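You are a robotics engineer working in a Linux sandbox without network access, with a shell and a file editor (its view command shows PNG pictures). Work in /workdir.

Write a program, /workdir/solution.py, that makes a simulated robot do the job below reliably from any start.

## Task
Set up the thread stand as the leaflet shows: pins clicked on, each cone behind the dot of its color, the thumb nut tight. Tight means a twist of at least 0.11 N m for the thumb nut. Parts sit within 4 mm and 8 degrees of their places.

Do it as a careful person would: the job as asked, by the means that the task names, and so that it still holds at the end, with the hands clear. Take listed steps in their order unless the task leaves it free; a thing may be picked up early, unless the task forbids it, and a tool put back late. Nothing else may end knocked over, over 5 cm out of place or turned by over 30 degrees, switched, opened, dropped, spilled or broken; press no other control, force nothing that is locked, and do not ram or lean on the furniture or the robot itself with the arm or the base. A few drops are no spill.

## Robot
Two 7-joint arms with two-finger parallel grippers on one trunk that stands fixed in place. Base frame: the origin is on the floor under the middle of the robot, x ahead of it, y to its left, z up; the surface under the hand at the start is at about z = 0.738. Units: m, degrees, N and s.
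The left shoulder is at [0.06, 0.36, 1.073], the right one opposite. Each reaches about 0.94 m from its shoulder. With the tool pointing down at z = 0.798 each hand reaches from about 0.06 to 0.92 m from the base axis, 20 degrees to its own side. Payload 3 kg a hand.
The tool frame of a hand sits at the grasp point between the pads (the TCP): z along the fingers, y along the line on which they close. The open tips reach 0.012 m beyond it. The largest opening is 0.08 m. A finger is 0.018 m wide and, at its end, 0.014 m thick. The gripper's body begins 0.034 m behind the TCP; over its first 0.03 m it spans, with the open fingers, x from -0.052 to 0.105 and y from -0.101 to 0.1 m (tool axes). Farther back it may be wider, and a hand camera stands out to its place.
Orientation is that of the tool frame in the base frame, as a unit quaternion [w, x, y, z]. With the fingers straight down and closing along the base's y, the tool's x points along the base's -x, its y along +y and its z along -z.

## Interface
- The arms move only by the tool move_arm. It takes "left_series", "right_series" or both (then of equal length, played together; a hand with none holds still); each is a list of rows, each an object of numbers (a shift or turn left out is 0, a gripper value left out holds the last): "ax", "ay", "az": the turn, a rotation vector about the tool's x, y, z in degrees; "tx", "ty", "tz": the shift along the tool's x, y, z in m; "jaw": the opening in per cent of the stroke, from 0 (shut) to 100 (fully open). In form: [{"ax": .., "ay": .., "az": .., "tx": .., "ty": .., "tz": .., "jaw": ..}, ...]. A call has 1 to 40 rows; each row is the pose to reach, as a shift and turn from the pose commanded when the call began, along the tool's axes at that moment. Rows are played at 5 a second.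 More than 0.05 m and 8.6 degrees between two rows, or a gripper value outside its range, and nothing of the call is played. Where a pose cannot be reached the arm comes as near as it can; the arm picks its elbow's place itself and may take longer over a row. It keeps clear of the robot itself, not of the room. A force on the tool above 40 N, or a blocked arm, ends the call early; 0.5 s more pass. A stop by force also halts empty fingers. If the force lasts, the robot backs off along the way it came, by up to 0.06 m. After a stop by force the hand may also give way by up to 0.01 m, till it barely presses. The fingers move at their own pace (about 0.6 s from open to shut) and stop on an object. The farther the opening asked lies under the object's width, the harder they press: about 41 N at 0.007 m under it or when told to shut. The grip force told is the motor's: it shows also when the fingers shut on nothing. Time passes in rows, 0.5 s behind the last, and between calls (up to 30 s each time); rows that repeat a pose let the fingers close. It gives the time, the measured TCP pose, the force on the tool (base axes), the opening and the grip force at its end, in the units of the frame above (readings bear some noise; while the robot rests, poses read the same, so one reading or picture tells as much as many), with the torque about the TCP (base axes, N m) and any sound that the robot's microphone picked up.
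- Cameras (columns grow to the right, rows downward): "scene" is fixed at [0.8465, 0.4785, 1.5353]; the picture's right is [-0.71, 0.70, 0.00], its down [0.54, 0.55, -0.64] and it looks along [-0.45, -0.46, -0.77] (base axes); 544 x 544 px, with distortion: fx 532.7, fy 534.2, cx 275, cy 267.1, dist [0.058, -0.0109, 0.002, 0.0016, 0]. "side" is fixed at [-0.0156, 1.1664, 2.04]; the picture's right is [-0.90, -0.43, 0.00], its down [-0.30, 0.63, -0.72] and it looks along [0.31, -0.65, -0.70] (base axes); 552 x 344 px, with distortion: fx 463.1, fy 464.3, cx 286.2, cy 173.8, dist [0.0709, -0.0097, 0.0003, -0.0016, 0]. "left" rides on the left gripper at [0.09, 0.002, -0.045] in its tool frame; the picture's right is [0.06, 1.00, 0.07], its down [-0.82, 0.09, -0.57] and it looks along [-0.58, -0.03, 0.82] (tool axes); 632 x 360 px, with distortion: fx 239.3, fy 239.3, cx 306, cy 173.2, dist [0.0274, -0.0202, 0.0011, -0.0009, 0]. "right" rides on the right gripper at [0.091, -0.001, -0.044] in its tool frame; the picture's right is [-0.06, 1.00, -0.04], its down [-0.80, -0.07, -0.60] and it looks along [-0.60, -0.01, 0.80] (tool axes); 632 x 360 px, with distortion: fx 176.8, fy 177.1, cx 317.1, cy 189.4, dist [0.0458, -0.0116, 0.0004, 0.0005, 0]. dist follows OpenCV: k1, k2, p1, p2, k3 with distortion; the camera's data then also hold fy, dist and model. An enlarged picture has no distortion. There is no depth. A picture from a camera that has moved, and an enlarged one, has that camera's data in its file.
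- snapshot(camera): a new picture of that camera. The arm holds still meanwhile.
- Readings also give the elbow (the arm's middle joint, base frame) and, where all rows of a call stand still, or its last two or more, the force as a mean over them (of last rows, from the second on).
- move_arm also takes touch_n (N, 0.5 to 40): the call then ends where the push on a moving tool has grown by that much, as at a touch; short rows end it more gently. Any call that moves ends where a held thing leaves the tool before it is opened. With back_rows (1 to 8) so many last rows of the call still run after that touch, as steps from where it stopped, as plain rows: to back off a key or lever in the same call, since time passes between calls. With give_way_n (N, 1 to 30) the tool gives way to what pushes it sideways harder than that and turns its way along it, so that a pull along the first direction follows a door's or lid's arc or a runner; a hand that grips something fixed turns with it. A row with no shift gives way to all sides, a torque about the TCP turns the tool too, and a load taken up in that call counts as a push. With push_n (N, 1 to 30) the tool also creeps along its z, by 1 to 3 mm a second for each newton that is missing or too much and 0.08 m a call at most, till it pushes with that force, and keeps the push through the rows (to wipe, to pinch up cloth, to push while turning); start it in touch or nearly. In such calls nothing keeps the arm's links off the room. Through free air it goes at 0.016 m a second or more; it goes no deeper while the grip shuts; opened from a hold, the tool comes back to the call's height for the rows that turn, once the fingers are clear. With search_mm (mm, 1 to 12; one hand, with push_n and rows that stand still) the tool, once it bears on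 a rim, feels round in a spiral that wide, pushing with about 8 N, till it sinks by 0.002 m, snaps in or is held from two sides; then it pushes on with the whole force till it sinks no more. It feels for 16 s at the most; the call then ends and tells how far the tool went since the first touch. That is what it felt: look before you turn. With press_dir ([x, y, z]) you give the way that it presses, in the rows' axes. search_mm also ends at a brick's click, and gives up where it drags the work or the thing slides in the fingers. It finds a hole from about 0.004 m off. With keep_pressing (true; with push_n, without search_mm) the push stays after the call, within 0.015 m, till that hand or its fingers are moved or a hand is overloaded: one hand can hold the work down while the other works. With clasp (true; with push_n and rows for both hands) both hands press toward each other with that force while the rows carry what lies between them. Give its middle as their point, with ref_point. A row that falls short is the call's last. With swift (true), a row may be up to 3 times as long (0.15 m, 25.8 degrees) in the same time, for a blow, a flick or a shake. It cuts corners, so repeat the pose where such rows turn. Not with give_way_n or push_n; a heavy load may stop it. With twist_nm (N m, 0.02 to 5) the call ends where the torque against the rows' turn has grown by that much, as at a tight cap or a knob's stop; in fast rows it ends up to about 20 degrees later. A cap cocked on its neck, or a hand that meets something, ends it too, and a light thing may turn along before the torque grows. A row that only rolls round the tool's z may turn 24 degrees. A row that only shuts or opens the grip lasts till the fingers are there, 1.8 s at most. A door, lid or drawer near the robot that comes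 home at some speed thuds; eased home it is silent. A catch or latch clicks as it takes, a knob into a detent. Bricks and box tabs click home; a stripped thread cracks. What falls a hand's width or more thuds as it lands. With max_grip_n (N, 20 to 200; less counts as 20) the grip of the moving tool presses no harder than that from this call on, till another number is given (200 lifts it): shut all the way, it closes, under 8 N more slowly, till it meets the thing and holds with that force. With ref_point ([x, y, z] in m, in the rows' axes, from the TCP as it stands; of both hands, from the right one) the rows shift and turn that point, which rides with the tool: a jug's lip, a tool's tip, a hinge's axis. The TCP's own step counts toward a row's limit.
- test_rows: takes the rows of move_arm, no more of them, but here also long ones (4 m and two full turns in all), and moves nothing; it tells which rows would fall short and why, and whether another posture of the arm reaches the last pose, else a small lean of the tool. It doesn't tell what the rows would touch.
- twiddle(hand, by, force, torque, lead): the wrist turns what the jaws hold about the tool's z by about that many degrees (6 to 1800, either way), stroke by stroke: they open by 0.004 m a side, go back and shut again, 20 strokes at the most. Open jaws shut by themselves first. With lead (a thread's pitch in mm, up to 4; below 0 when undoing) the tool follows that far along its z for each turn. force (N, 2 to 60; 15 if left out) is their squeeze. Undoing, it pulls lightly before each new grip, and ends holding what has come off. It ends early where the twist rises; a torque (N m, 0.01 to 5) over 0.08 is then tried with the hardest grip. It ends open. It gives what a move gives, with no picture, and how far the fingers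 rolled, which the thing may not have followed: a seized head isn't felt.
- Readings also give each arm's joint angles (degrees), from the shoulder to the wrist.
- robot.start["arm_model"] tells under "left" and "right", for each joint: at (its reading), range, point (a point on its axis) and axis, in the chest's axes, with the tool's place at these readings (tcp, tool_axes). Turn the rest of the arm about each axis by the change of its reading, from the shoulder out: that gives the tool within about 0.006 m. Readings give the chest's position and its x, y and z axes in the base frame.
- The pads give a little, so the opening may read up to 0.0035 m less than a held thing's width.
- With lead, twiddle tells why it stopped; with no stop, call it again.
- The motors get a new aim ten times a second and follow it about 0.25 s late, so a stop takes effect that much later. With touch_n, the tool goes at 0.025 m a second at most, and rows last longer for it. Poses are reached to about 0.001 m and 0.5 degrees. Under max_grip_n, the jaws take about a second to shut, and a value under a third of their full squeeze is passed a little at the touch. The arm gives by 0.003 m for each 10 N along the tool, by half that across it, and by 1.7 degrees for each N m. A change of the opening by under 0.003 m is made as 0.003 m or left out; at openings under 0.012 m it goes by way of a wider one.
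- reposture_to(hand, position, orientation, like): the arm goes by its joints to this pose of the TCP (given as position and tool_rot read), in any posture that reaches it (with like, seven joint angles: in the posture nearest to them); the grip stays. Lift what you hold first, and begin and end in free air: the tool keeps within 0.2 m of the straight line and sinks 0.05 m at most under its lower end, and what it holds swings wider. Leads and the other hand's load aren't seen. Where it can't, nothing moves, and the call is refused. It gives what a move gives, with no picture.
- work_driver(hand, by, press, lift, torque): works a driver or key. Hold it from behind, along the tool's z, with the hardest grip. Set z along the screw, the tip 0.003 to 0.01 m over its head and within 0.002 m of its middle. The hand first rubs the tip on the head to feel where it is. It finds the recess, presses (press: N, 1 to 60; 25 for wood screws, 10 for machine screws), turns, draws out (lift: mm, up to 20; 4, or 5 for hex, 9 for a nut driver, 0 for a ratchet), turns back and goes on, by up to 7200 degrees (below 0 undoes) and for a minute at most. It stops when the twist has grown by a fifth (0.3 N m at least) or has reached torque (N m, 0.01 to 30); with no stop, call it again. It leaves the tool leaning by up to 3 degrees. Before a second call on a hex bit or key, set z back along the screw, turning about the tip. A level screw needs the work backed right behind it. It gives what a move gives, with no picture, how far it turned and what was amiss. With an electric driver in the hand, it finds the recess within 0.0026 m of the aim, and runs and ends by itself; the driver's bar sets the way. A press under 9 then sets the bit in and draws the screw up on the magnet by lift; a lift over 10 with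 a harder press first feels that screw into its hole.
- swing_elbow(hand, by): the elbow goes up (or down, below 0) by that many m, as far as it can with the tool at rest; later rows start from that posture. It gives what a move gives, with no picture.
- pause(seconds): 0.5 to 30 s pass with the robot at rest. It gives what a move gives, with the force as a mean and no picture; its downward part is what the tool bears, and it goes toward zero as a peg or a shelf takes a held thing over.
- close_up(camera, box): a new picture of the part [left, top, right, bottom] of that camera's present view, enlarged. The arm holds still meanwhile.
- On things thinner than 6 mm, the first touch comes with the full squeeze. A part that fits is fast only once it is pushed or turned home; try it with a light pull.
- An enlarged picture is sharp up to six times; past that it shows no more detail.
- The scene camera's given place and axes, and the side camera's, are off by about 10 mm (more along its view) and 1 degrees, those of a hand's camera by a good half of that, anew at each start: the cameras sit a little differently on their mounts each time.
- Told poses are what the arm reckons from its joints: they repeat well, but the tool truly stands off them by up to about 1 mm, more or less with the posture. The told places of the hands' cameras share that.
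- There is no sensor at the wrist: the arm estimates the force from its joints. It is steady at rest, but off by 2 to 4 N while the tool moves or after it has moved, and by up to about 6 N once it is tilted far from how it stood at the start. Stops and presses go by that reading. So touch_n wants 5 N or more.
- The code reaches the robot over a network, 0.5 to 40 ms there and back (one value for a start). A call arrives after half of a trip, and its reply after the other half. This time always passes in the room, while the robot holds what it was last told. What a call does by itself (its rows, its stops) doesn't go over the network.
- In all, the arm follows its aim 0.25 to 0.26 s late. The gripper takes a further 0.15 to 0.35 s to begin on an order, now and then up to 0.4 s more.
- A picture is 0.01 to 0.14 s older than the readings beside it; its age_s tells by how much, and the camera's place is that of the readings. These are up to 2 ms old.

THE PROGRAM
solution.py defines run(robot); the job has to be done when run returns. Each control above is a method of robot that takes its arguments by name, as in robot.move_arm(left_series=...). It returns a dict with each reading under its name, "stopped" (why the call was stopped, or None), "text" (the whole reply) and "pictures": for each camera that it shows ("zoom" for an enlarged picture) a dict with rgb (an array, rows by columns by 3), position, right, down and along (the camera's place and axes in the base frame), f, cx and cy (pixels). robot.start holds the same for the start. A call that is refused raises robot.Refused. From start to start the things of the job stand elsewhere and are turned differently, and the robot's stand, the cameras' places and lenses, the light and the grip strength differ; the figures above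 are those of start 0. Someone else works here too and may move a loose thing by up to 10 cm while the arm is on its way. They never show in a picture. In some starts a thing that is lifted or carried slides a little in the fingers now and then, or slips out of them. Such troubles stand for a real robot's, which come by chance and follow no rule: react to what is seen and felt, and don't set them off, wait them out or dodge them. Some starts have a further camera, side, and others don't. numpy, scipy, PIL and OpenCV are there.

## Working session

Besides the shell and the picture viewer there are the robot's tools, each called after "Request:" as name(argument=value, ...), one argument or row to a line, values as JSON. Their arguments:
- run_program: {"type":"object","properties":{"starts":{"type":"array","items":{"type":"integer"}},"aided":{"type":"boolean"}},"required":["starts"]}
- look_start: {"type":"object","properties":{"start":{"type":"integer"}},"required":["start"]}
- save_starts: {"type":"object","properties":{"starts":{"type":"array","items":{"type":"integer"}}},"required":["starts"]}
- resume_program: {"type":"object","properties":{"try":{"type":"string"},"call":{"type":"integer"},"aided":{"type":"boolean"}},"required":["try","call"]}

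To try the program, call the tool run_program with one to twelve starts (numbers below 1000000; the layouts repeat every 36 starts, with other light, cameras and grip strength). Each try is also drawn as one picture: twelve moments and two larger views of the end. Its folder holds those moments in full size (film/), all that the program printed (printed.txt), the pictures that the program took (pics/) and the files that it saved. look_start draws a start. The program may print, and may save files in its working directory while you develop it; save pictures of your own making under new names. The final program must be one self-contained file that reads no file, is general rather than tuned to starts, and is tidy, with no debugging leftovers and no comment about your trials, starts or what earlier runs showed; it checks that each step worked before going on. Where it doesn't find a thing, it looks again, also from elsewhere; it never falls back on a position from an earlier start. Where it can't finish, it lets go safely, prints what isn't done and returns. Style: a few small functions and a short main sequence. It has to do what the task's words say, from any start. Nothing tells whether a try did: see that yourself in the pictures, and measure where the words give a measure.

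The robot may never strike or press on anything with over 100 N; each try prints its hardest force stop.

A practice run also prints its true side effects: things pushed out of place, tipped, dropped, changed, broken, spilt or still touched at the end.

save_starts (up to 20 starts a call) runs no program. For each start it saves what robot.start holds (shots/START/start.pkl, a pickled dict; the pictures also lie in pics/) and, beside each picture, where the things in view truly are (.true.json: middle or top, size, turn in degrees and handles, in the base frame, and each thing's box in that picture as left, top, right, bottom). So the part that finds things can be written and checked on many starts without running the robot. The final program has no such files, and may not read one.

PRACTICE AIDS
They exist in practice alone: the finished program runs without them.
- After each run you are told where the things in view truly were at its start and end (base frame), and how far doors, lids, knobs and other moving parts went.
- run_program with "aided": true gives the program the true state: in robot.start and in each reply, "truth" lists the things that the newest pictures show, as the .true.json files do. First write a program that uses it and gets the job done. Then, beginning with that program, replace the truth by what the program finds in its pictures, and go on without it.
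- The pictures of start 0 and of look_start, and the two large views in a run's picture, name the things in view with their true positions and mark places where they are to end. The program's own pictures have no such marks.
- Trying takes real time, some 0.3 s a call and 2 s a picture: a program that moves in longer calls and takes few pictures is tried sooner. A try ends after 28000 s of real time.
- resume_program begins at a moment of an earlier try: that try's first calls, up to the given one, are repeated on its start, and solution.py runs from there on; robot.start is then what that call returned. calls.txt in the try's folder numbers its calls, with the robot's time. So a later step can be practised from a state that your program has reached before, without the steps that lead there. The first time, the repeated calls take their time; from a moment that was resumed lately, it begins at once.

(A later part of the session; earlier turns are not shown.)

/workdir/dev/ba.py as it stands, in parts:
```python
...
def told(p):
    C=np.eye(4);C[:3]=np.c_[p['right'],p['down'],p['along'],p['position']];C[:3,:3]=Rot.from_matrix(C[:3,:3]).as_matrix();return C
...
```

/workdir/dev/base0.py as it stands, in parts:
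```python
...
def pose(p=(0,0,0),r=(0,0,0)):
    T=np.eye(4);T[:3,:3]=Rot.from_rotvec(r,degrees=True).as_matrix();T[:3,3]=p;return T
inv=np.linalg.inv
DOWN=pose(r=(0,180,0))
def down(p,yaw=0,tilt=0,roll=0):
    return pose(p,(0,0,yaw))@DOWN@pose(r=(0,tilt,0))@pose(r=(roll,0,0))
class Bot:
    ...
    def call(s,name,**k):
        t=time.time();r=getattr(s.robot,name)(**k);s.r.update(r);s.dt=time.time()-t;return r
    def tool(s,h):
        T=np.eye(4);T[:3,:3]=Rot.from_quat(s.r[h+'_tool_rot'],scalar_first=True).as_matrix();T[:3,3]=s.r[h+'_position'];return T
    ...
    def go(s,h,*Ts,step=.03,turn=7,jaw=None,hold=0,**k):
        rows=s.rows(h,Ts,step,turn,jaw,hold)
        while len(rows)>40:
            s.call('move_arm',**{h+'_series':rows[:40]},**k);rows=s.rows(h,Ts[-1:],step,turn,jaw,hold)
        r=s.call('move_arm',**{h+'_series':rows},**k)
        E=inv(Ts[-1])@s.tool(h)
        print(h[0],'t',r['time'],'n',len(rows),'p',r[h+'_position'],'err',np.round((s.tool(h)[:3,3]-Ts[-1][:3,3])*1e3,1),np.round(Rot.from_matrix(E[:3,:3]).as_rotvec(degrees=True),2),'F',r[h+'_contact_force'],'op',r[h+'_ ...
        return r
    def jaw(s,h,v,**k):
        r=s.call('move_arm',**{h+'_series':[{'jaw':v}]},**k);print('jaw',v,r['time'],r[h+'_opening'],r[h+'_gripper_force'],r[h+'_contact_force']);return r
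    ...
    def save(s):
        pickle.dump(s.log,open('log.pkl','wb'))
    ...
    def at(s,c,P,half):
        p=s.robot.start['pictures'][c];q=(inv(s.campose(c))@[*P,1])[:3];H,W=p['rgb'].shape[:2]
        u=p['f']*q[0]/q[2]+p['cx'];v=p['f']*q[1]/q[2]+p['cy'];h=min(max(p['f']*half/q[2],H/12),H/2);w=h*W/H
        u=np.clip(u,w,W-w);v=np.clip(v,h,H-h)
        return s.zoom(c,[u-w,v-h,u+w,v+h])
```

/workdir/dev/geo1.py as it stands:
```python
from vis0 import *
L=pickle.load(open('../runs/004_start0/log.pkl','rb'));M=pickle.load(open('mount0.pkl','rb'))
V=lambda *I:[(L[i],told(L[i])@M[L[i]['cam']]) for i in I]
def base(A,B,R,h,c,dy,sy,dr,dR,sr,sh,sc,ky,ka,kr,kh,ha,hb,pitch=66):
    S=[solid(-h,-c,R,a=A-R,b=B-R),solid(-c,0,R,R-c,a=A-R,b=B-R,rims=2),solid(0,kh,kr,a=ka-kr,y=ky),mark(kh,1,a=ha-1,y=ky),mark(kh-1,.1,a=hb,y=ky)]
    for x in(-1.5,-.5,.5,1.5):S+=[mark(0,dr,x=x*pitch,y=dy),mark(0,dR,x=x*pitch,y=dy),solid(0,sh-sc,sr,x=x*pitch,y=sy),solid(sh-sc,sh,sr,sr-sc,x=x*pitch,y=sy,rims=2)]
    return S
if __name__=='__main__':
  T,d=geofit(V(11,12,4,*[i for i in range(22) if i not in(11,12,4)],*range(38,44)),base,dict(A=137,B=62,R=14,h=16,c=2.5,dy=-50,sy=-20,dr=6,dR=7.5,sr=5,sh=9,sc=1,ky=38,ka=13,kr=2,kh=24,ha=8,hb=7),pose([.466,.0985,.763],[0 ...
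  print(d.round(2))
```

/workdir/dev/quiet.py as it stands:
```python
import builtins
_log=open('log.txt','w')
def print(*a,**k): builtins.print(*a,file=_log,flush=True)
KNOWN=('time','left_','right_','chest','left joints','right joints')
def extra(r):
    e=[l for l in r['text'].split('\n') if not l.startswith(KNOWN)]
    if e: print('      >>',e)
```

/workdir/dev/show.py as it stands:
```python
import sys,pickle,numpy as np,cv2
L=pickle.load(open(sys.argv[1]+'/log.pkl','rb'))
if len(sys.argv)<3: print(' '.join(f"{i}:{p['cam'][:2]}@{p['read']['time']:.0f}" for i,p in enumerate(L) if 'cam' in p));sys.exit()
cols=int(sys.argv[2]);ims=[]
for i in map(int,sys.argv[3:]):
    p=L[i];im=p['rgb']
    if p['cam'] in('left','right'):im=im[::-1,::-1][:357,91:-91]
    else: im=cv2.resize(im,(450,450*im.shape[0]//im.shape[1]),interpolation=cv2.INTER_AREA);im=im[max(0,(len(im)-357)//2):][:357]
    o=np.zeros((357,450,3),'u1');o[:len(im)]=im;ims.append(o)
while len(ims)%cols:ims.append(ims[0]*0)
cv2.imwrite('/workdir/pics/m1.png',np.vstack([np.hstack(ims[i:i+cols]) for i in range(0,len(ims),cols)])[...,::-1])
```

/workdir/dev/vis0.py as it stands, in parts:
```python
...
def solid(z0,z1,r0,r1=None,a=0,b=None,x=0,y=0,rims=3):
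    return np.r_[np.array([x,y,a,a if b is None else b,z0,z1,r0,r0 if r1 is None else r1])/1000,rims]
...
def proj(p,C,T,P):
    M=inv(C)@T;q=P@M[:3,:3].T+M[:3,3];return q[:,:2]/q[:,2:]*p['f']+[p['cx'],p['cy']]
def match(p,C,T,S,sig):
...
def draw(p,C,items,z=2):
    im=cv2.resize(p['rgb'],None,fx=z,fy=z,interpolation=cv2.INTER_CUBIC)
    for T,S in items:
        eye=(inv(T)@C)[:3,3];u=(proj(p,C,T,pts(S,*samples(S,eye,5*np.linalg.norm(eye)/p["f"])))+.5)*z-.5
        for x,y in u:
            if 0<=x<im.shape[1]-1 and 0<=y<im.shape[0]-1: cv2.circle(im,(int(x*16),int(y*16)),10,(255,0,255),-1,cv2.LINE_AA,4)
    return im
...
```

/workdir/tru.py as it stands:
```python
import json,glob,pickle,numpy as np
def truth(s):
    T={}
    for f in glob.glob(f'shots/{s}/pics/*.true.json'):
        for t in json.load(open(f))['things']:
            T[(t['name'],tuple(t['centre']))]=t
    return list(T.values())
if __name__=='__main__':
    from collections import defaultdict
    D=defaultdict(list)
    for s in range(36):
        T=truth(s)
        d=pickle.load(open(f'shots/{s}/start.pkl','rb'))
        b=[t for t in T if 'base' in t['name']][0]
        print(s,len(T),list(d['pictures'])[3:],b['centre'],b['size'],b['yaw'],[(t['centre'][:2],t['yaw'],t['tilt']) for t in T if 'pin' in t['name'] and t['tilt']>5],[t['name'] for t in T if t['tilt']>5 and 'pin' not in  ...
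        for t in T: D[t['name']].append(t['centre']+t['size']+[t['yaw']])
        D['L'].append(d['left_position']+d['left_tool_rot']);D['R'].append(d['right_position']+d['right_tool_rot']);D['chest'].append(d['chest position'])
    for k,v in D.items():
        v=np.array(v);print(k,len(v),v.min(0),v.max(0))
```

View /workdir/pics/m1.png

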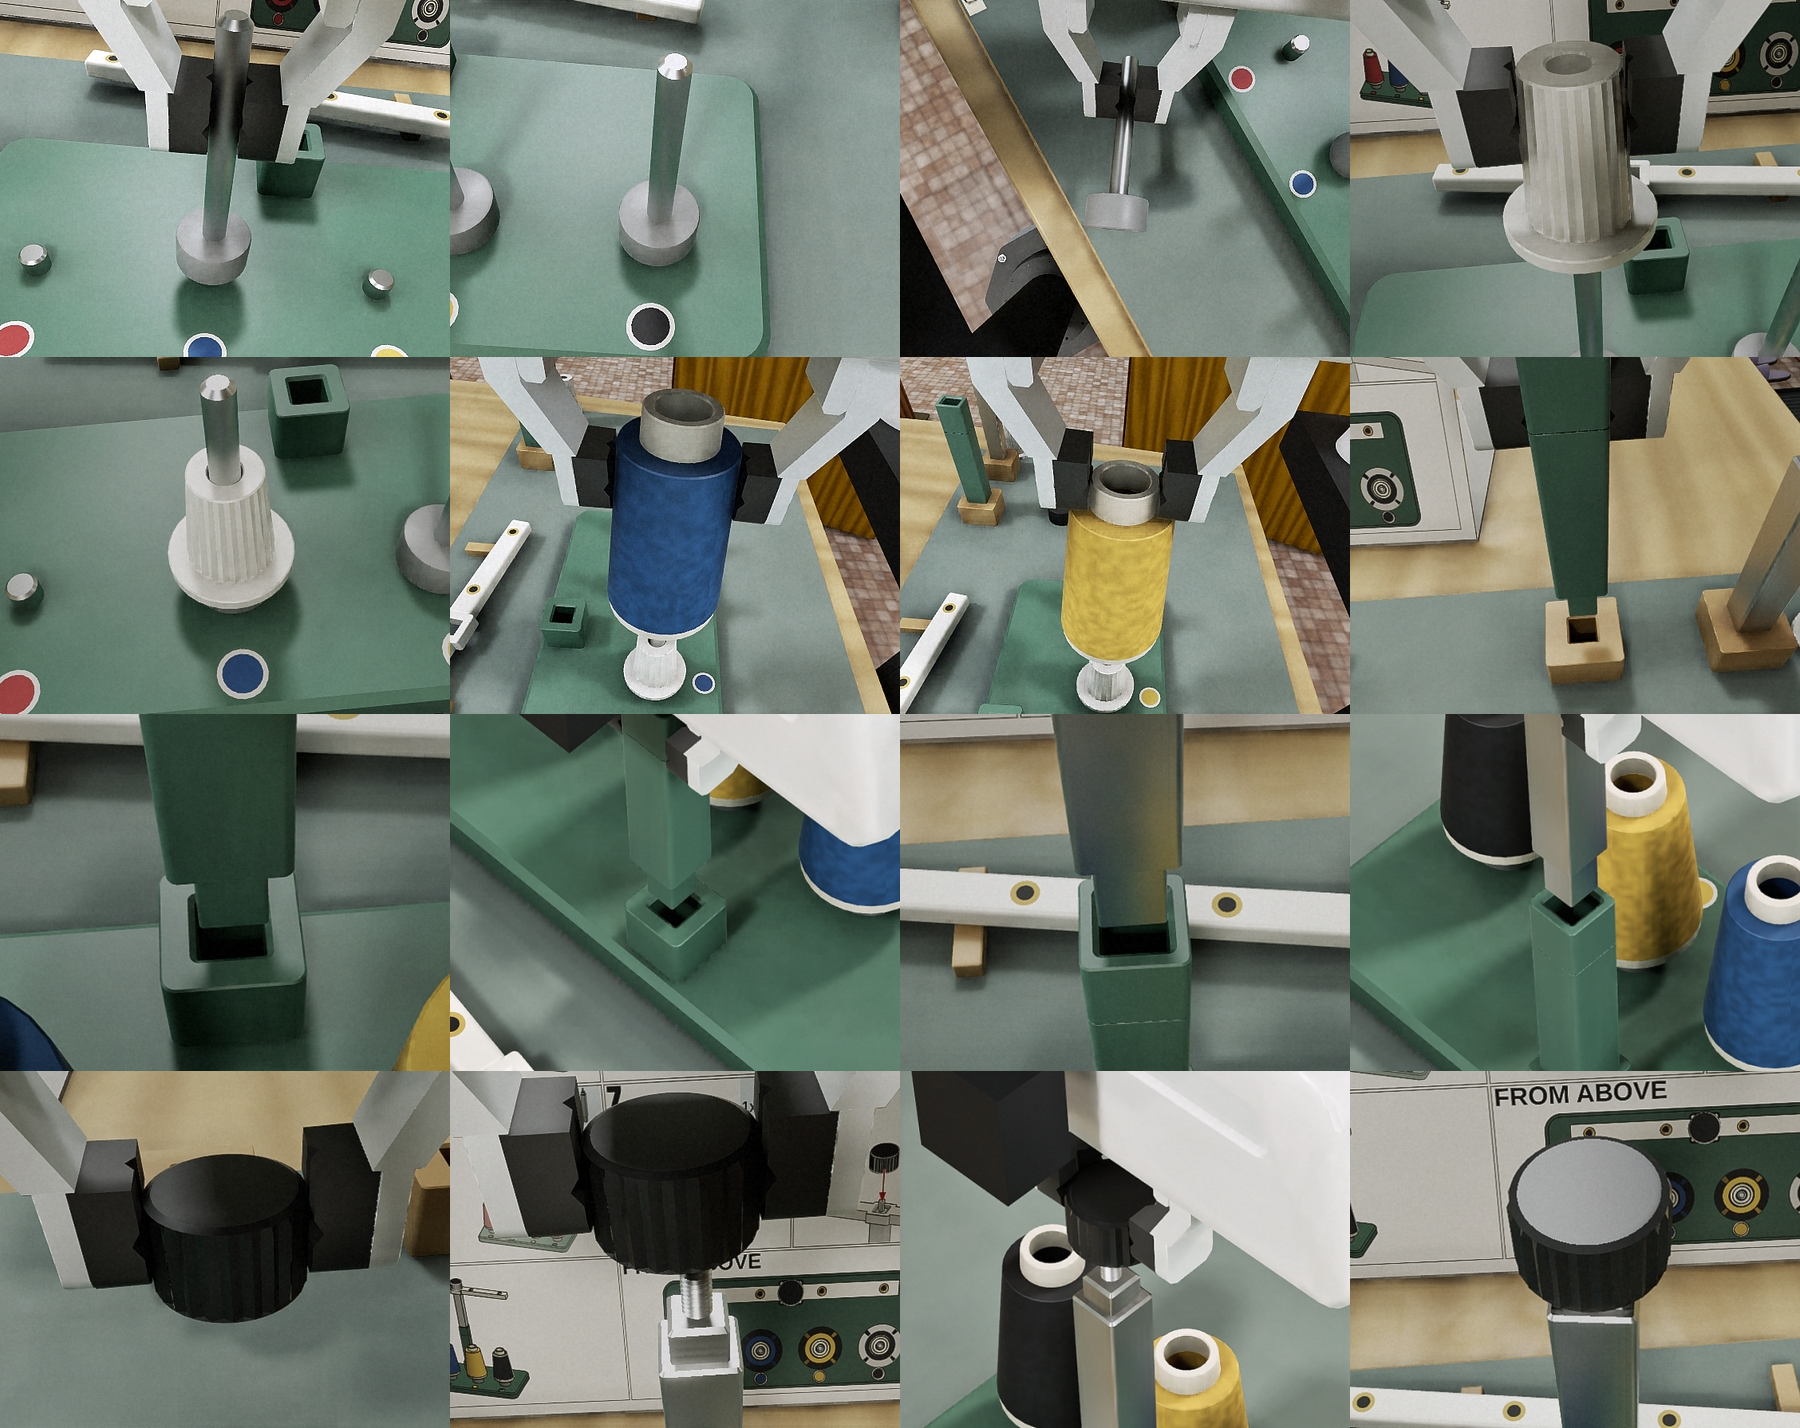

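```bash
cd /workdir/dev; cat > geo4.py <<'E'
from geo2 import *
np.set_printoptions(suppress=True,linewidth=150,precision=3)
X=[]
for s in range(36):
    d=pickle.load(open(f'../shots/{s}/start.pkl','rb'))
    for h in('left','right'):
        T=np.eye(4);T[:3,:3]=Rot.from_quat(d[h+'_tool_rot'],scalar_first=True).as_matrix();T[:3,3]=d[h+'_position'];p=d['pictures'][h];C=inv(T)@told(p);X.append(np.r_[C[:3,3],C[:3,2],p['f'],p['cx'],p['cy']])
print(np.min(X,0),np.max(X,0),sep='\n')
# scene camera against the base
S=np.array(base(A=137,B=62,R=14,h=16,c=3,dy=-50,sy=-18,dr=5.9,dR=7.5,sr=5,sh=8,sc=1.1,ky=44,ka=13,kr=3,kh=22,ha=7.5,hb=6.3))
B=pose([.4662,.0984,.7635],[0,0,-88.8]);p=L[58]
def pnp(p,C,T,sigs):
    for sig in sigs:
        m=match(p,C,T,S,sig);P=pts(S,m[0],m[1])
        f=lambda x:((proj(p,C,T@pose(x[:3]/1e3,x[3:]),P)-m[2])*m[3]).sum(1)
        x=np.zeros(6);J=np.array([(f(x+e*1e-3)-f(x-e*1e-3))/2e-3 for e in np.eye(6)]).T
        for _ in range(6):
            r=f(x);w=1/(1+(r/(.5*sig))**2);x-=np.linalg.solve(J.T@(J*w[:,None])+np.diag([1,1,30,1e3,1e3,1e2])*(sig>2),J.T@(w*r))
        T=T@pose(x[:3]/1e3,x[3:])
    return inv(C)@T,np.median(abs(r))
X,r=min((pnp(p,told(p),pose(d*[1,1,0])@B,(10,8,5,3,2,1,1,1)) for d in np.random.default_rng(0).uniform(-.02,.02,(20,3))),key=lambda a:a[1]);C=B@inv(X);print(r,(inv(told(p))@C)[:3,3])
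HAND=np.array([solid(-93,-34,12,8,a=12,b=93),solid(-88,-38,1,a=14,b=19,x=-37),solid(-75,-45,1,a=12,b=12,x=92,y=2),solid(-260,-92,45),solid(-145,-110,12,a=22,b=30,y=50),solid(-10,12,1,a=8,b=6,y=47),solid(-10,12,1,a=8,b=6,y=-47)])
ims=[]
for i in(32,34,36):
    p=L[i];d=p['read'];T=np.eye(4);T[:3,:3]=Rot.from_quat(d['left_tool_rot'],scalar_first=True).as_matrix();T[:3,3]=d['left_position']
    ims.append(cv2.resize(draw(p,C,[(T,HAND)])[150:950,140:1000],None,fx=.7,fy=.7,interpolation=cv2.INTER_AREA))
cv2.imwrite('../pics/m1.png',np.hstack(ims)[...,::-1])
# leaflet corners from start pictures
def ray(p,C,u):
    q=cv2.undistortPoints(np.array([[u]],float),np.array([[p['f'],0,p['cx']],[0,p.get('fy',p['f']),p['cy']],[0,0,1]]),np.array(p.get('dist',[0.]*5)))[0,0];v=C[:3,:3]@[*q,1];return C[:3,3],v/np.linalg.norm(v)
import json
p=json.load(open('../runs/002_start0/pics/001_zoom.json'));Cl=told(p)@M['left']
for u in([631-116,356-291],[631-479,356-331]):
    o,v=ray(p,Cl,u);print(o+v*(.743-o[2])/v[2])
pickle.dump(C,open('scene0.pkl','wb'))
E
python3 geo4.py; cd ..; python3 - <<'E'
import pickle,cv2,numpy as np
from tru import *
ims=[]
for s in (2,4,7,12,13,20,21,24,25,28,31,34):
    d=pickle.load(open(f'shots/{s}/start.pkl','rb'));T=truth(s);b=[t for t in T if 'base' in t['name']][0]
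    P=np.array([t['centre'][:2] for t in T if 'pin' in t['name']]);u=np.linalg.svd(P-P.mean(0))[2][0];u*=-np.sign(u[1]);v=np.array([-u[1],u[0]])
    p=d['pictures']['scene'];X,Y=np.meshgrid(np.arange(-.45,.45,.002),np.arange(.3,-.25,-.002))
    W=np.dstack([b['centre'][0]+X*u[0]+Y*v[0],b['centre'][1]+X*u[1]+Y*v[1],X*0+b['foot_top_z'][0]])-p['position']
    q=W@np.c_[p['right'],p['down'],p['along']];q=q[...,:2]/q[...,2:];r=(q**2).sum(2,keepdims=True);q=q*(1+p['dist'][0]*r+p['dist'][1]*r*r)*p['f']+[p['cx'],p['cy']]
    ims.append(cv2.putText(cv2.remap(p['rgb'],q.astype('f4'),None,1),str(s),(5,20),0,.7,(255,0,0),2))
cv2.imwrite('pics/m2.png',np.vstack([np.hstack(ims[i:i+4]) for i in range(0,12,4)])[...,::-1])
E
```

```text
[  0.083  -0.006  -0.048  -0.63   -0.07    0.775 125.    297.    169.2  ]
[  0.096   0.007  -0.038  -0.489   0.071   0.871 251.2   335.    190.8  ]
0.20189388571006972 [-0.007  0.004  0.006]
[0.693 0.35  0.743]
[ 0.683 -0.072  0.743]
```

View /workdir/pics/m1.png

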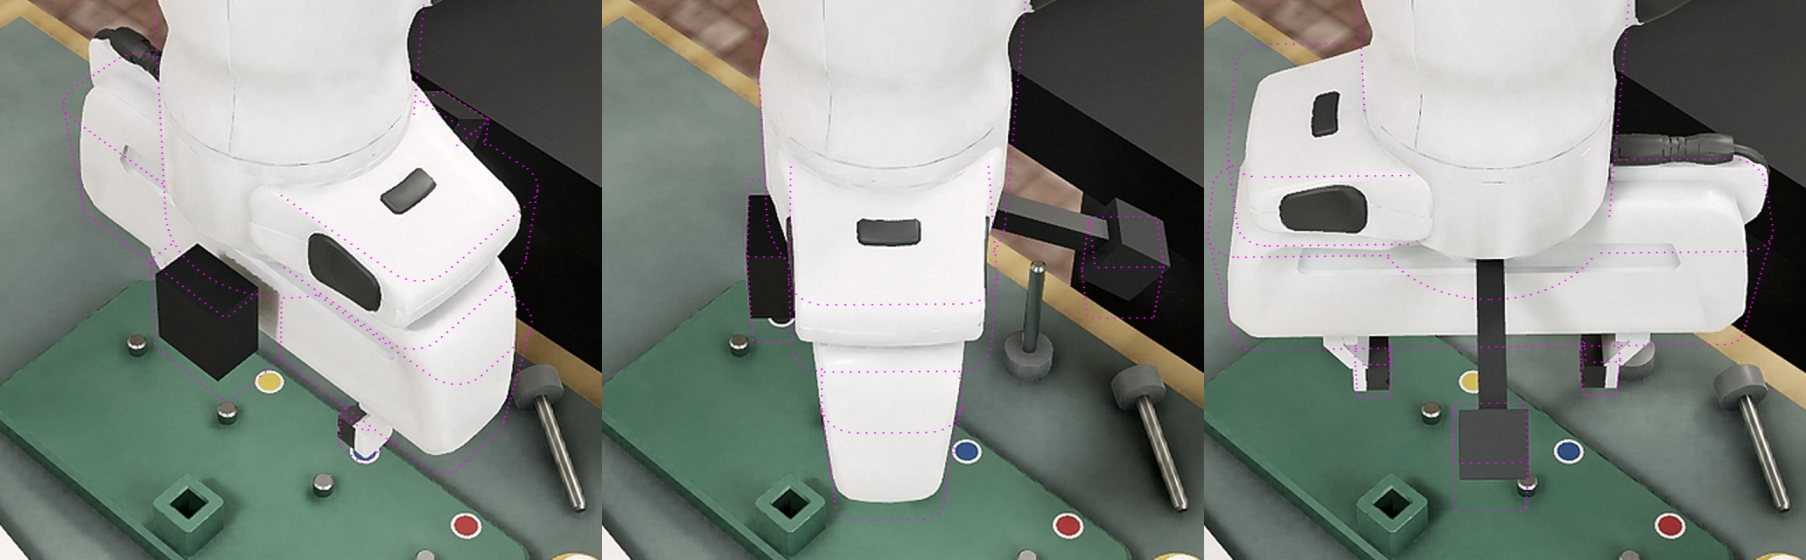

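View /workdir/pics/m2.png

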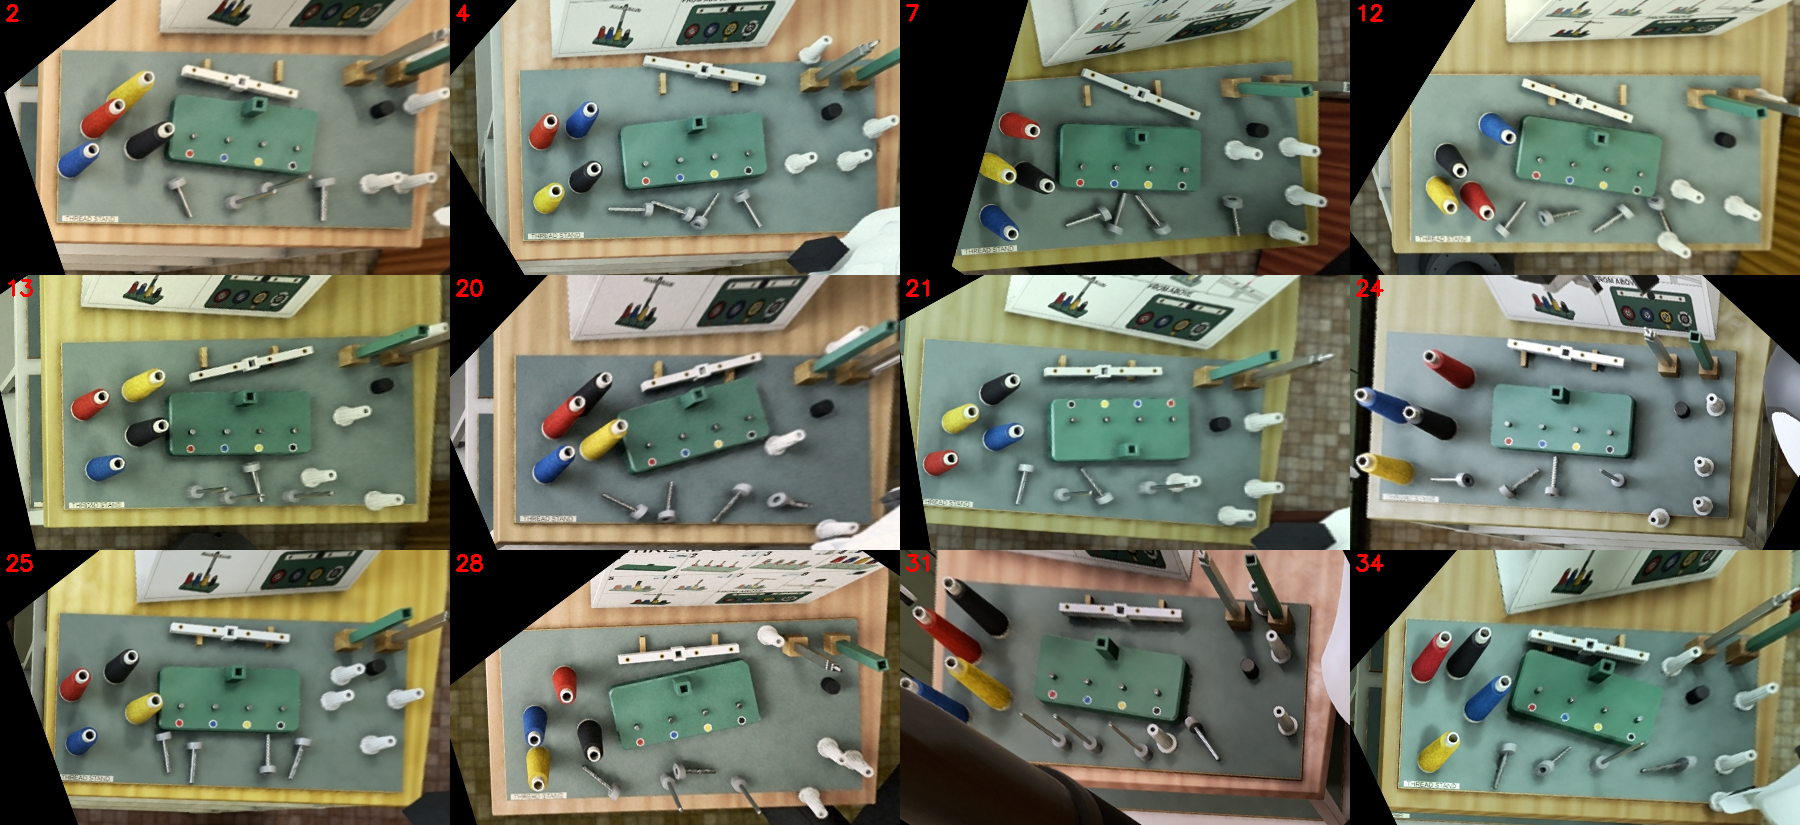

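```bash
cd /workdir; sed -i "s/'right joints')/'right joints','stops so far','stopped in')/" dev/quiet.py; sed -i "s/r\['stopped'\] or '','%.1fs'%s.dt/(r['stopped'] or '')[:70]/" dev/base0.py; cat > dev/e4.py <<'E'
import os,socket
def run(robot):
    b=Bot(robot);h='left'
    print(os.cpu_count(),socket.gethostname(),os.getcwd(),os.path.exists('/workdir/tru.py'),os.environ.get('OMP_NUM_THREADS'),cv2.getNumThreads() if (cv2:=__import__('cv2')) else 0)
    up=lambda T,d:pose([0,0,d])@T
    cmd=b.tool(h);meas=b.tool
    def go(T,**k):
        nonlocal cmd
        b.tool=lambda h:cmd
        rows=b.rows(h,[T],**k);b.tool=meas
        b.call('move_arm',left_series=rows);cmd=T
        print('cmd',np.round(T[:3,3]*1e3,1),'err',np.round((meas(h)-T)[:3,3]*1e3,1),Rot.from_matrix((inv(T)@meas(h))[:3,:3]).as_rotvec(degrees=True).round(2))
    go(down([.5,.2,.98]));go(down([.5,.2,.95]),step=.01);go(down([.5,.2,.95]))
    for d in(.0003,.0006,.001,.002,.0015,.001): go(down([.5+d,.2+d,.95]))
    for z in(.947,.944,.93,.96): go(down([.501,.201,z]),step=.005)
    go(down([.55,.1,.98],40));go(down([.45,.3,.98],-40,20));go(down([.5,.2,.98]))
    for yaw,tilt in((0,0),(180,30),(180,45),(180,55)):
        for d in(.78,.79,.80,.81) if not tilt else(.87,.88,.89,.90,.91):
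            Ts=[down([.6,.36,1.],-yaw/2),down([.7,.36,.95],-yaw*.99,tilt),down([.06+d,.36,.82],-yaw*.99,tilt)]
            rows=[b.rows(h,[T])[-1] for T in Ts]
            print(tilt,d,b.call('test_rows',left_series=rows)['text'][-150:])
    B=pose([.4660,.0982,.763],[0,0,-88.8])
    P=pose([.3159,.1596,.758],[0,0,57])@pose(r=(0,96.6,0))
    T=P@pose([0,0,.035])@DOWN@pose(r=(0,-96.6,0));T[2,3]=.745+.014
    b.go(h,up(T,.15),jaw=30);b.go(h,down([.3385,.1063,.9]));b.go(h,down([.3385,.1063,.807]),step=.015);b.jaw(h,0);b.go(h,down([.3385,.1063,.88]))
    S=down((B@[.099,-.018,.062,1])[:3]);b.go(h,up(S,.05),up(S,.012));b.go(h,up(S,.011))
    for f in(8,15,28):
        r=b.call('move_arm',left_series=[{}]*5,push_n=f);extra(r);print(f,r['time'],(b.tool(h)-S)[:3,3]*1e3,r['left_contact_force'],r['left_mean force'],b.dt)
    r=b.call('pause',seconds=.5);print(r['left_mean force'])
    r=b.call('move_arm',left_series=[{'tz':-.007}]);print((b.tool(h)-S)[:3,3]*1e3,r['left_contact_force'])
    b.jaw(h,30);b.go(h,up(S,.1))
    G=pose([0,0,.062])@DOWN@pose(r=(0,-56,0));T=P@G;T[2,3]=.745+.0165;G=inv(P)@T
    b.go(h,down([.432,.271,.92]),jaw=70);b.go(h,down([.432,.271,.81]),step=.015);b.jaw(h,0);b.go(h,down([.432,.271,.92]),down([.55,.4,.92]),down([.55,.4,.83]));b.go(h,down([.55,.4,.809]),step=.004,touch_n=8);b.jaw(h,70);b.go(h,down([.55,.4,.95]))
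    b.go(h,up(T,.15),jaw=25);b.go(h,up(T,.06));b.at(h,(P@[0,0,.04,1])[:3],.05);r=b.go(h,T,step=.005,touch_n=9);print(r['left_joint angles']);b.at('scene',T[:3,3],.1)
    if not r['stopped']:
        b.jaw(h,0);b.go(h,up(T,.03),step=.01);b.go(h,up(T,.17));b.at(h,(b.tool(h)@inv(G)@[0,0,.04,1])[:3],.05)
        S=pose((B@[-.099,-.018,0,1])[:3],[0,0,-110])@G
        r=b.go(h,up(S,.1));print(r['left_joint angles']);b.go(h,up(S,.03));b.go(h,up(S,.012),step=.004,touch_n=9);b.at(h,(B@[-.099,-.018,.03,1])[:3],.04);b.at('scene',S[:3,3],.12)
        d=list(map(float,-S[2,:3]))
        for f in(8,15,28):
            r=b.call('move_arm',left_series=[{}]*5,push_n=f,press_dir=d);extra(r);print(f,r['time'],(b.tool(h)-S)[:3,3]*1e3,r['left_contact_force'],r['stopped']);b.at(h,(B@[-.099,-.018,.03,1])[:3],.04)
        b.call('move_arm',left_series=[dict(zip(('tx','ty','tz'),[-.005*x for x in d]))]);b.jaw(h,30);b.go(h,up(S,.06));b.at(h,(B@[-.099,-.018,.04,1])[:3],.05)
    b.save()
E
cat dev/base0.py dev/quiet.py dev/e4.py > solution.py; hostname
```

```text
bash: hostname: command not found
```

Request:
run_program(
  starts=[0],
)

```text
start 0: the program ran to its end; ended at 81 s after 80 calls; force stops 0; side effects: none; picture: runs/007_start0/film.png
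truly, at the start (base frame, m): thread stand base middle [0.466, 0.098, 0.765], turned -89.0 degrees; cone holder middle [0.59, -0.263, 0.764], turned -81.0 degrees; red thread cone middle [0.381, 0.372, 0.783], turned -141.0 degrees; cone holder middle [0.383, -0.242, 0.764], turned 102.0 degrees; blue thread cone middle [0.527, 0.306, 0.783], turned 96.0 degrees; cone holder middle [0.454, -0.17, 0.764], turned 141.0 degrees; yellow thread cone middle [0.432, 0.271, 0.783], turned 132.0 degrees; cone holder middle [0.528, -0.231, 0.764], turned 2.0 degrees; black thread cone middle [0.457, 0.379, 0.783], turned -83.0 degrees; lower mast middle [0.594, -0.136, 0.801], turned -89.0 degrees; upper mast middle [0.595, -0.216, 0.809], turned -89.0 degrees; thread guide bar middle [0.591, 0.101, 0.758], turned 82.0 degrees; spool pin middle [0.337, 0.193, 0.754], turned 57.0 degrees; spool pin middle [0.338, 0.106, 0.785], turned 150.0 degrees; spool pin middle [0.338, 0.023, 0.785], turned 128.0 degrees; spool pin middle [0.365, -0.045, 0.785], turned 74.0 degrees
truly, at the end (base frame, m): thread stand base middle [0.466, 0.098, 0.765], turned -89.0 degrees; cone holder middle [0.59, -0.263, 0.764], turned -81.0 degrees; red thread cone middle [0.381, 0.372, 0.783], turned -141.0 degrees; cone holder middle [0.383, -0.242, 0.764], turned 102.0 degrees; blue thread cone middle [0.527, 0.306, 0.783], turned 96.0 degrees; cone holder middle [0.454, -0.17, 0.764], turned 141.0 degrees; yellow thread cone middle [0.55, 0.399, 0.783], turned 132.0 degrees; cone holder middle [0.528, -0.231, 0.764], turned 2.0 degrees; black thread cone middle [0.457, 0.379, 0.783], turned -83.0 degrees; lower mast middle [0.594, -0.136, 0.801], turned -89.0 degrees; upper mast middle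 [0.595, -0.216, 0.809], turned -89.0 degrees; thread guide bar middle [0.591, 0.101, 0.758], turned 82.0 degrees; spool pin middle [0.446, 0.197, 0.803], turned 69.0 degrees; spool pin middle [0.45, -0.002, 0.803], turned 150.0 degrees; spool pin middle [0.338, 0.023, 0.785], turned 128.0 degrees; spool pin middle [0.365, -0.045, 0.785], turned 74.0 degrees
```

```bash
cd /workdir; D=$(ls -d runs/*_start0 | tail -1); awk '/^[lr] t/ && !/stopped/ {next} {print}' $D/log.txt | cut -c1-200; python3 dev/show.py $D 4 0 1 2 3 4 6 7 8
```

```text
2 vm /workdir/runs/007_start0 True 1 2
cmd [500. 200. 980.] err [ 0.3 -0.2  0.4] [-0.    0.   -0.11]
cmd [500. 200. 950.] err [ 0.6 -0.5  0.6] [-0.    0.   -0.11]
cmd [500. 200. 950.] err [ 0.5 -0.4  0.4] [-0.    0.   -0.11]
cmd [500.3 200.3 950. ] err [ 0.2 -0.7  0.5] [-0.    0.   -0.11]
cmd [500.6 200.6 950. ] err [-0.1 -1.   0.5] [-0.    0.   -0.11]
cmd [501. 201. 950.] err [ 0.1 -0.5  0.3] [-0.    0.   -0.11]
cmd [502. 202. 950.] err [ 0.3 -0.5  0.7] [-0.    0.   -0.11]
cmd [501.5 201.5 950. ] err [0.7 0.  0.6] [-0.    0.   -0.11]
cmd [501. 201. 950.] err [ 0.4 -0.5  0.3] [-0.    0.   -0.11]
cmd [501. 201. 947.] err [ 0.4 -0.5  0.5] [-0.    0.   -0.11]
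cmd [501. 201. 944.] err [ 0.4 -0.3  0.2] [-0.    0.   -0.11]
cmd [501. 201. 930.] err [ 0.7 -0.6 -0.4] [-0.    0.   -0.11]
cmd [501. 201. 960.] err [ 0.3 -0.1  0.7] [-0.    0.   -0.11]
cmd [550. 100. 980.] err [ 0.3 -0.8  0.5] [-0.32 -0.12 -0.13]
cmd [450. 300. 980.] err [-0.3  0.2  0.1] [-0.03 -0.14  0.14]
cmd [500. 200. 980.] err [ 0.1 -0.3  0.4] [ 0.11 -0.11 -0.23]
0 0.78 every row is in reach
0 0.79 every row is in reach
0 0.8 every row is in reach
0 0.81 6 m and 0.0 degrees; no clear posture reaches the last pose from here; it does with the tool turned by [21.0, -21.0, 0.0] degrees about the base axes)
30 0.87 every row is in reach
30 0.88 every row is in reach
30 0.89 every row is in reach
30 0.9 left hand would fall short: row 3 (row 3: the arm is stretched; short by 0.012 m and 0.0 degrees; no clear posture reaches the last pose from here)
30 0.91 left hand would fall short: row 3 (row 3: the arm is stretched; short by 0.022 m and 0.0 degrees; no clear posture reaches the last pose from here)
45 0.87 every row is in reach
45 0.88 every row is in reach
45 0.89 every row is in reach
45 0.9 every row is in reach
45 0.91 left hand would fall short: row 3 (row 3: the arm is stretched; short by 0.005 m and 0.0 degrees; no clear posture reaches the last pose from here)
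55 0.87 every row is in reach
55 0.88 every row is in reach
55 0.89 every row is in reach
55 0.9 every row is in reach
55 0.91 left hand would fall short: row 3 (row 3: the arm is stretched; short by 0.005 m and 0.0 degrees; another posture of the arm reaches the last pose)
jaw 0 26.8 0.0081 41.0 [0.2, 0.6, -0.3]
8 32.3 [ 0.42275273 -0.04474878  6.2       ] [-1.1, 0.5, 6.4] [-0.9, 0.53, 4.7] 2.0862152576446533
15 33.8 [ 0.82275273 -0.64474878  4.7       ] [-3.0, 1.7, 14.2] [-2.76, 1.65, 12.47] 2.0230929851531982
      >> ['heard: snap']
28 35.4 [ 1.22275273 -1.14474878  0.5       ] [-4.4, 6.7, 28.4] [-3.72, 5.56, 24.72] 2.28450870513916
[-4.23, 6.66, 28.2]
[ 1.22275273 -1.04474878  0.4       ] [2.1, -0.1, 10.4]
jaw 30 38.6 0.0241 0.1 [1.4, -0.4, 0.4]
jaw 0 46.4 0.0375 40.9 [-0.3, -1.3, 0.4]
jaw 70 52.4 0.0566 0.0 [0.4, -2.0, 1.1]
[6.3, 19.9, 7.7, 152.0, 60.3, 41.7, 13.1]
jaw 0 62.0 0.007 41.2 [-0.2, -3.0, 0.6]
[8.5, 5.9, -6.4, 141.6, 57.3, 71.2, -147.1]
8 74.7 [-0.44090388  0.27957974  6.52133404] [-1.8, -3.2, 6.8] None
15 76.2 [0.25909612 0.07957974 4.32133404] [-3.0, -2.1, 12.6] None
      >> ['heard: snap']
28 77.8 [ 0.45909612 -0.02042026  0.02133404] [-7.1, -2.3, 28.8] None
jaw 30 80.0 0.0238 0.0 [-0.9, -2.9, -0.3]
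```

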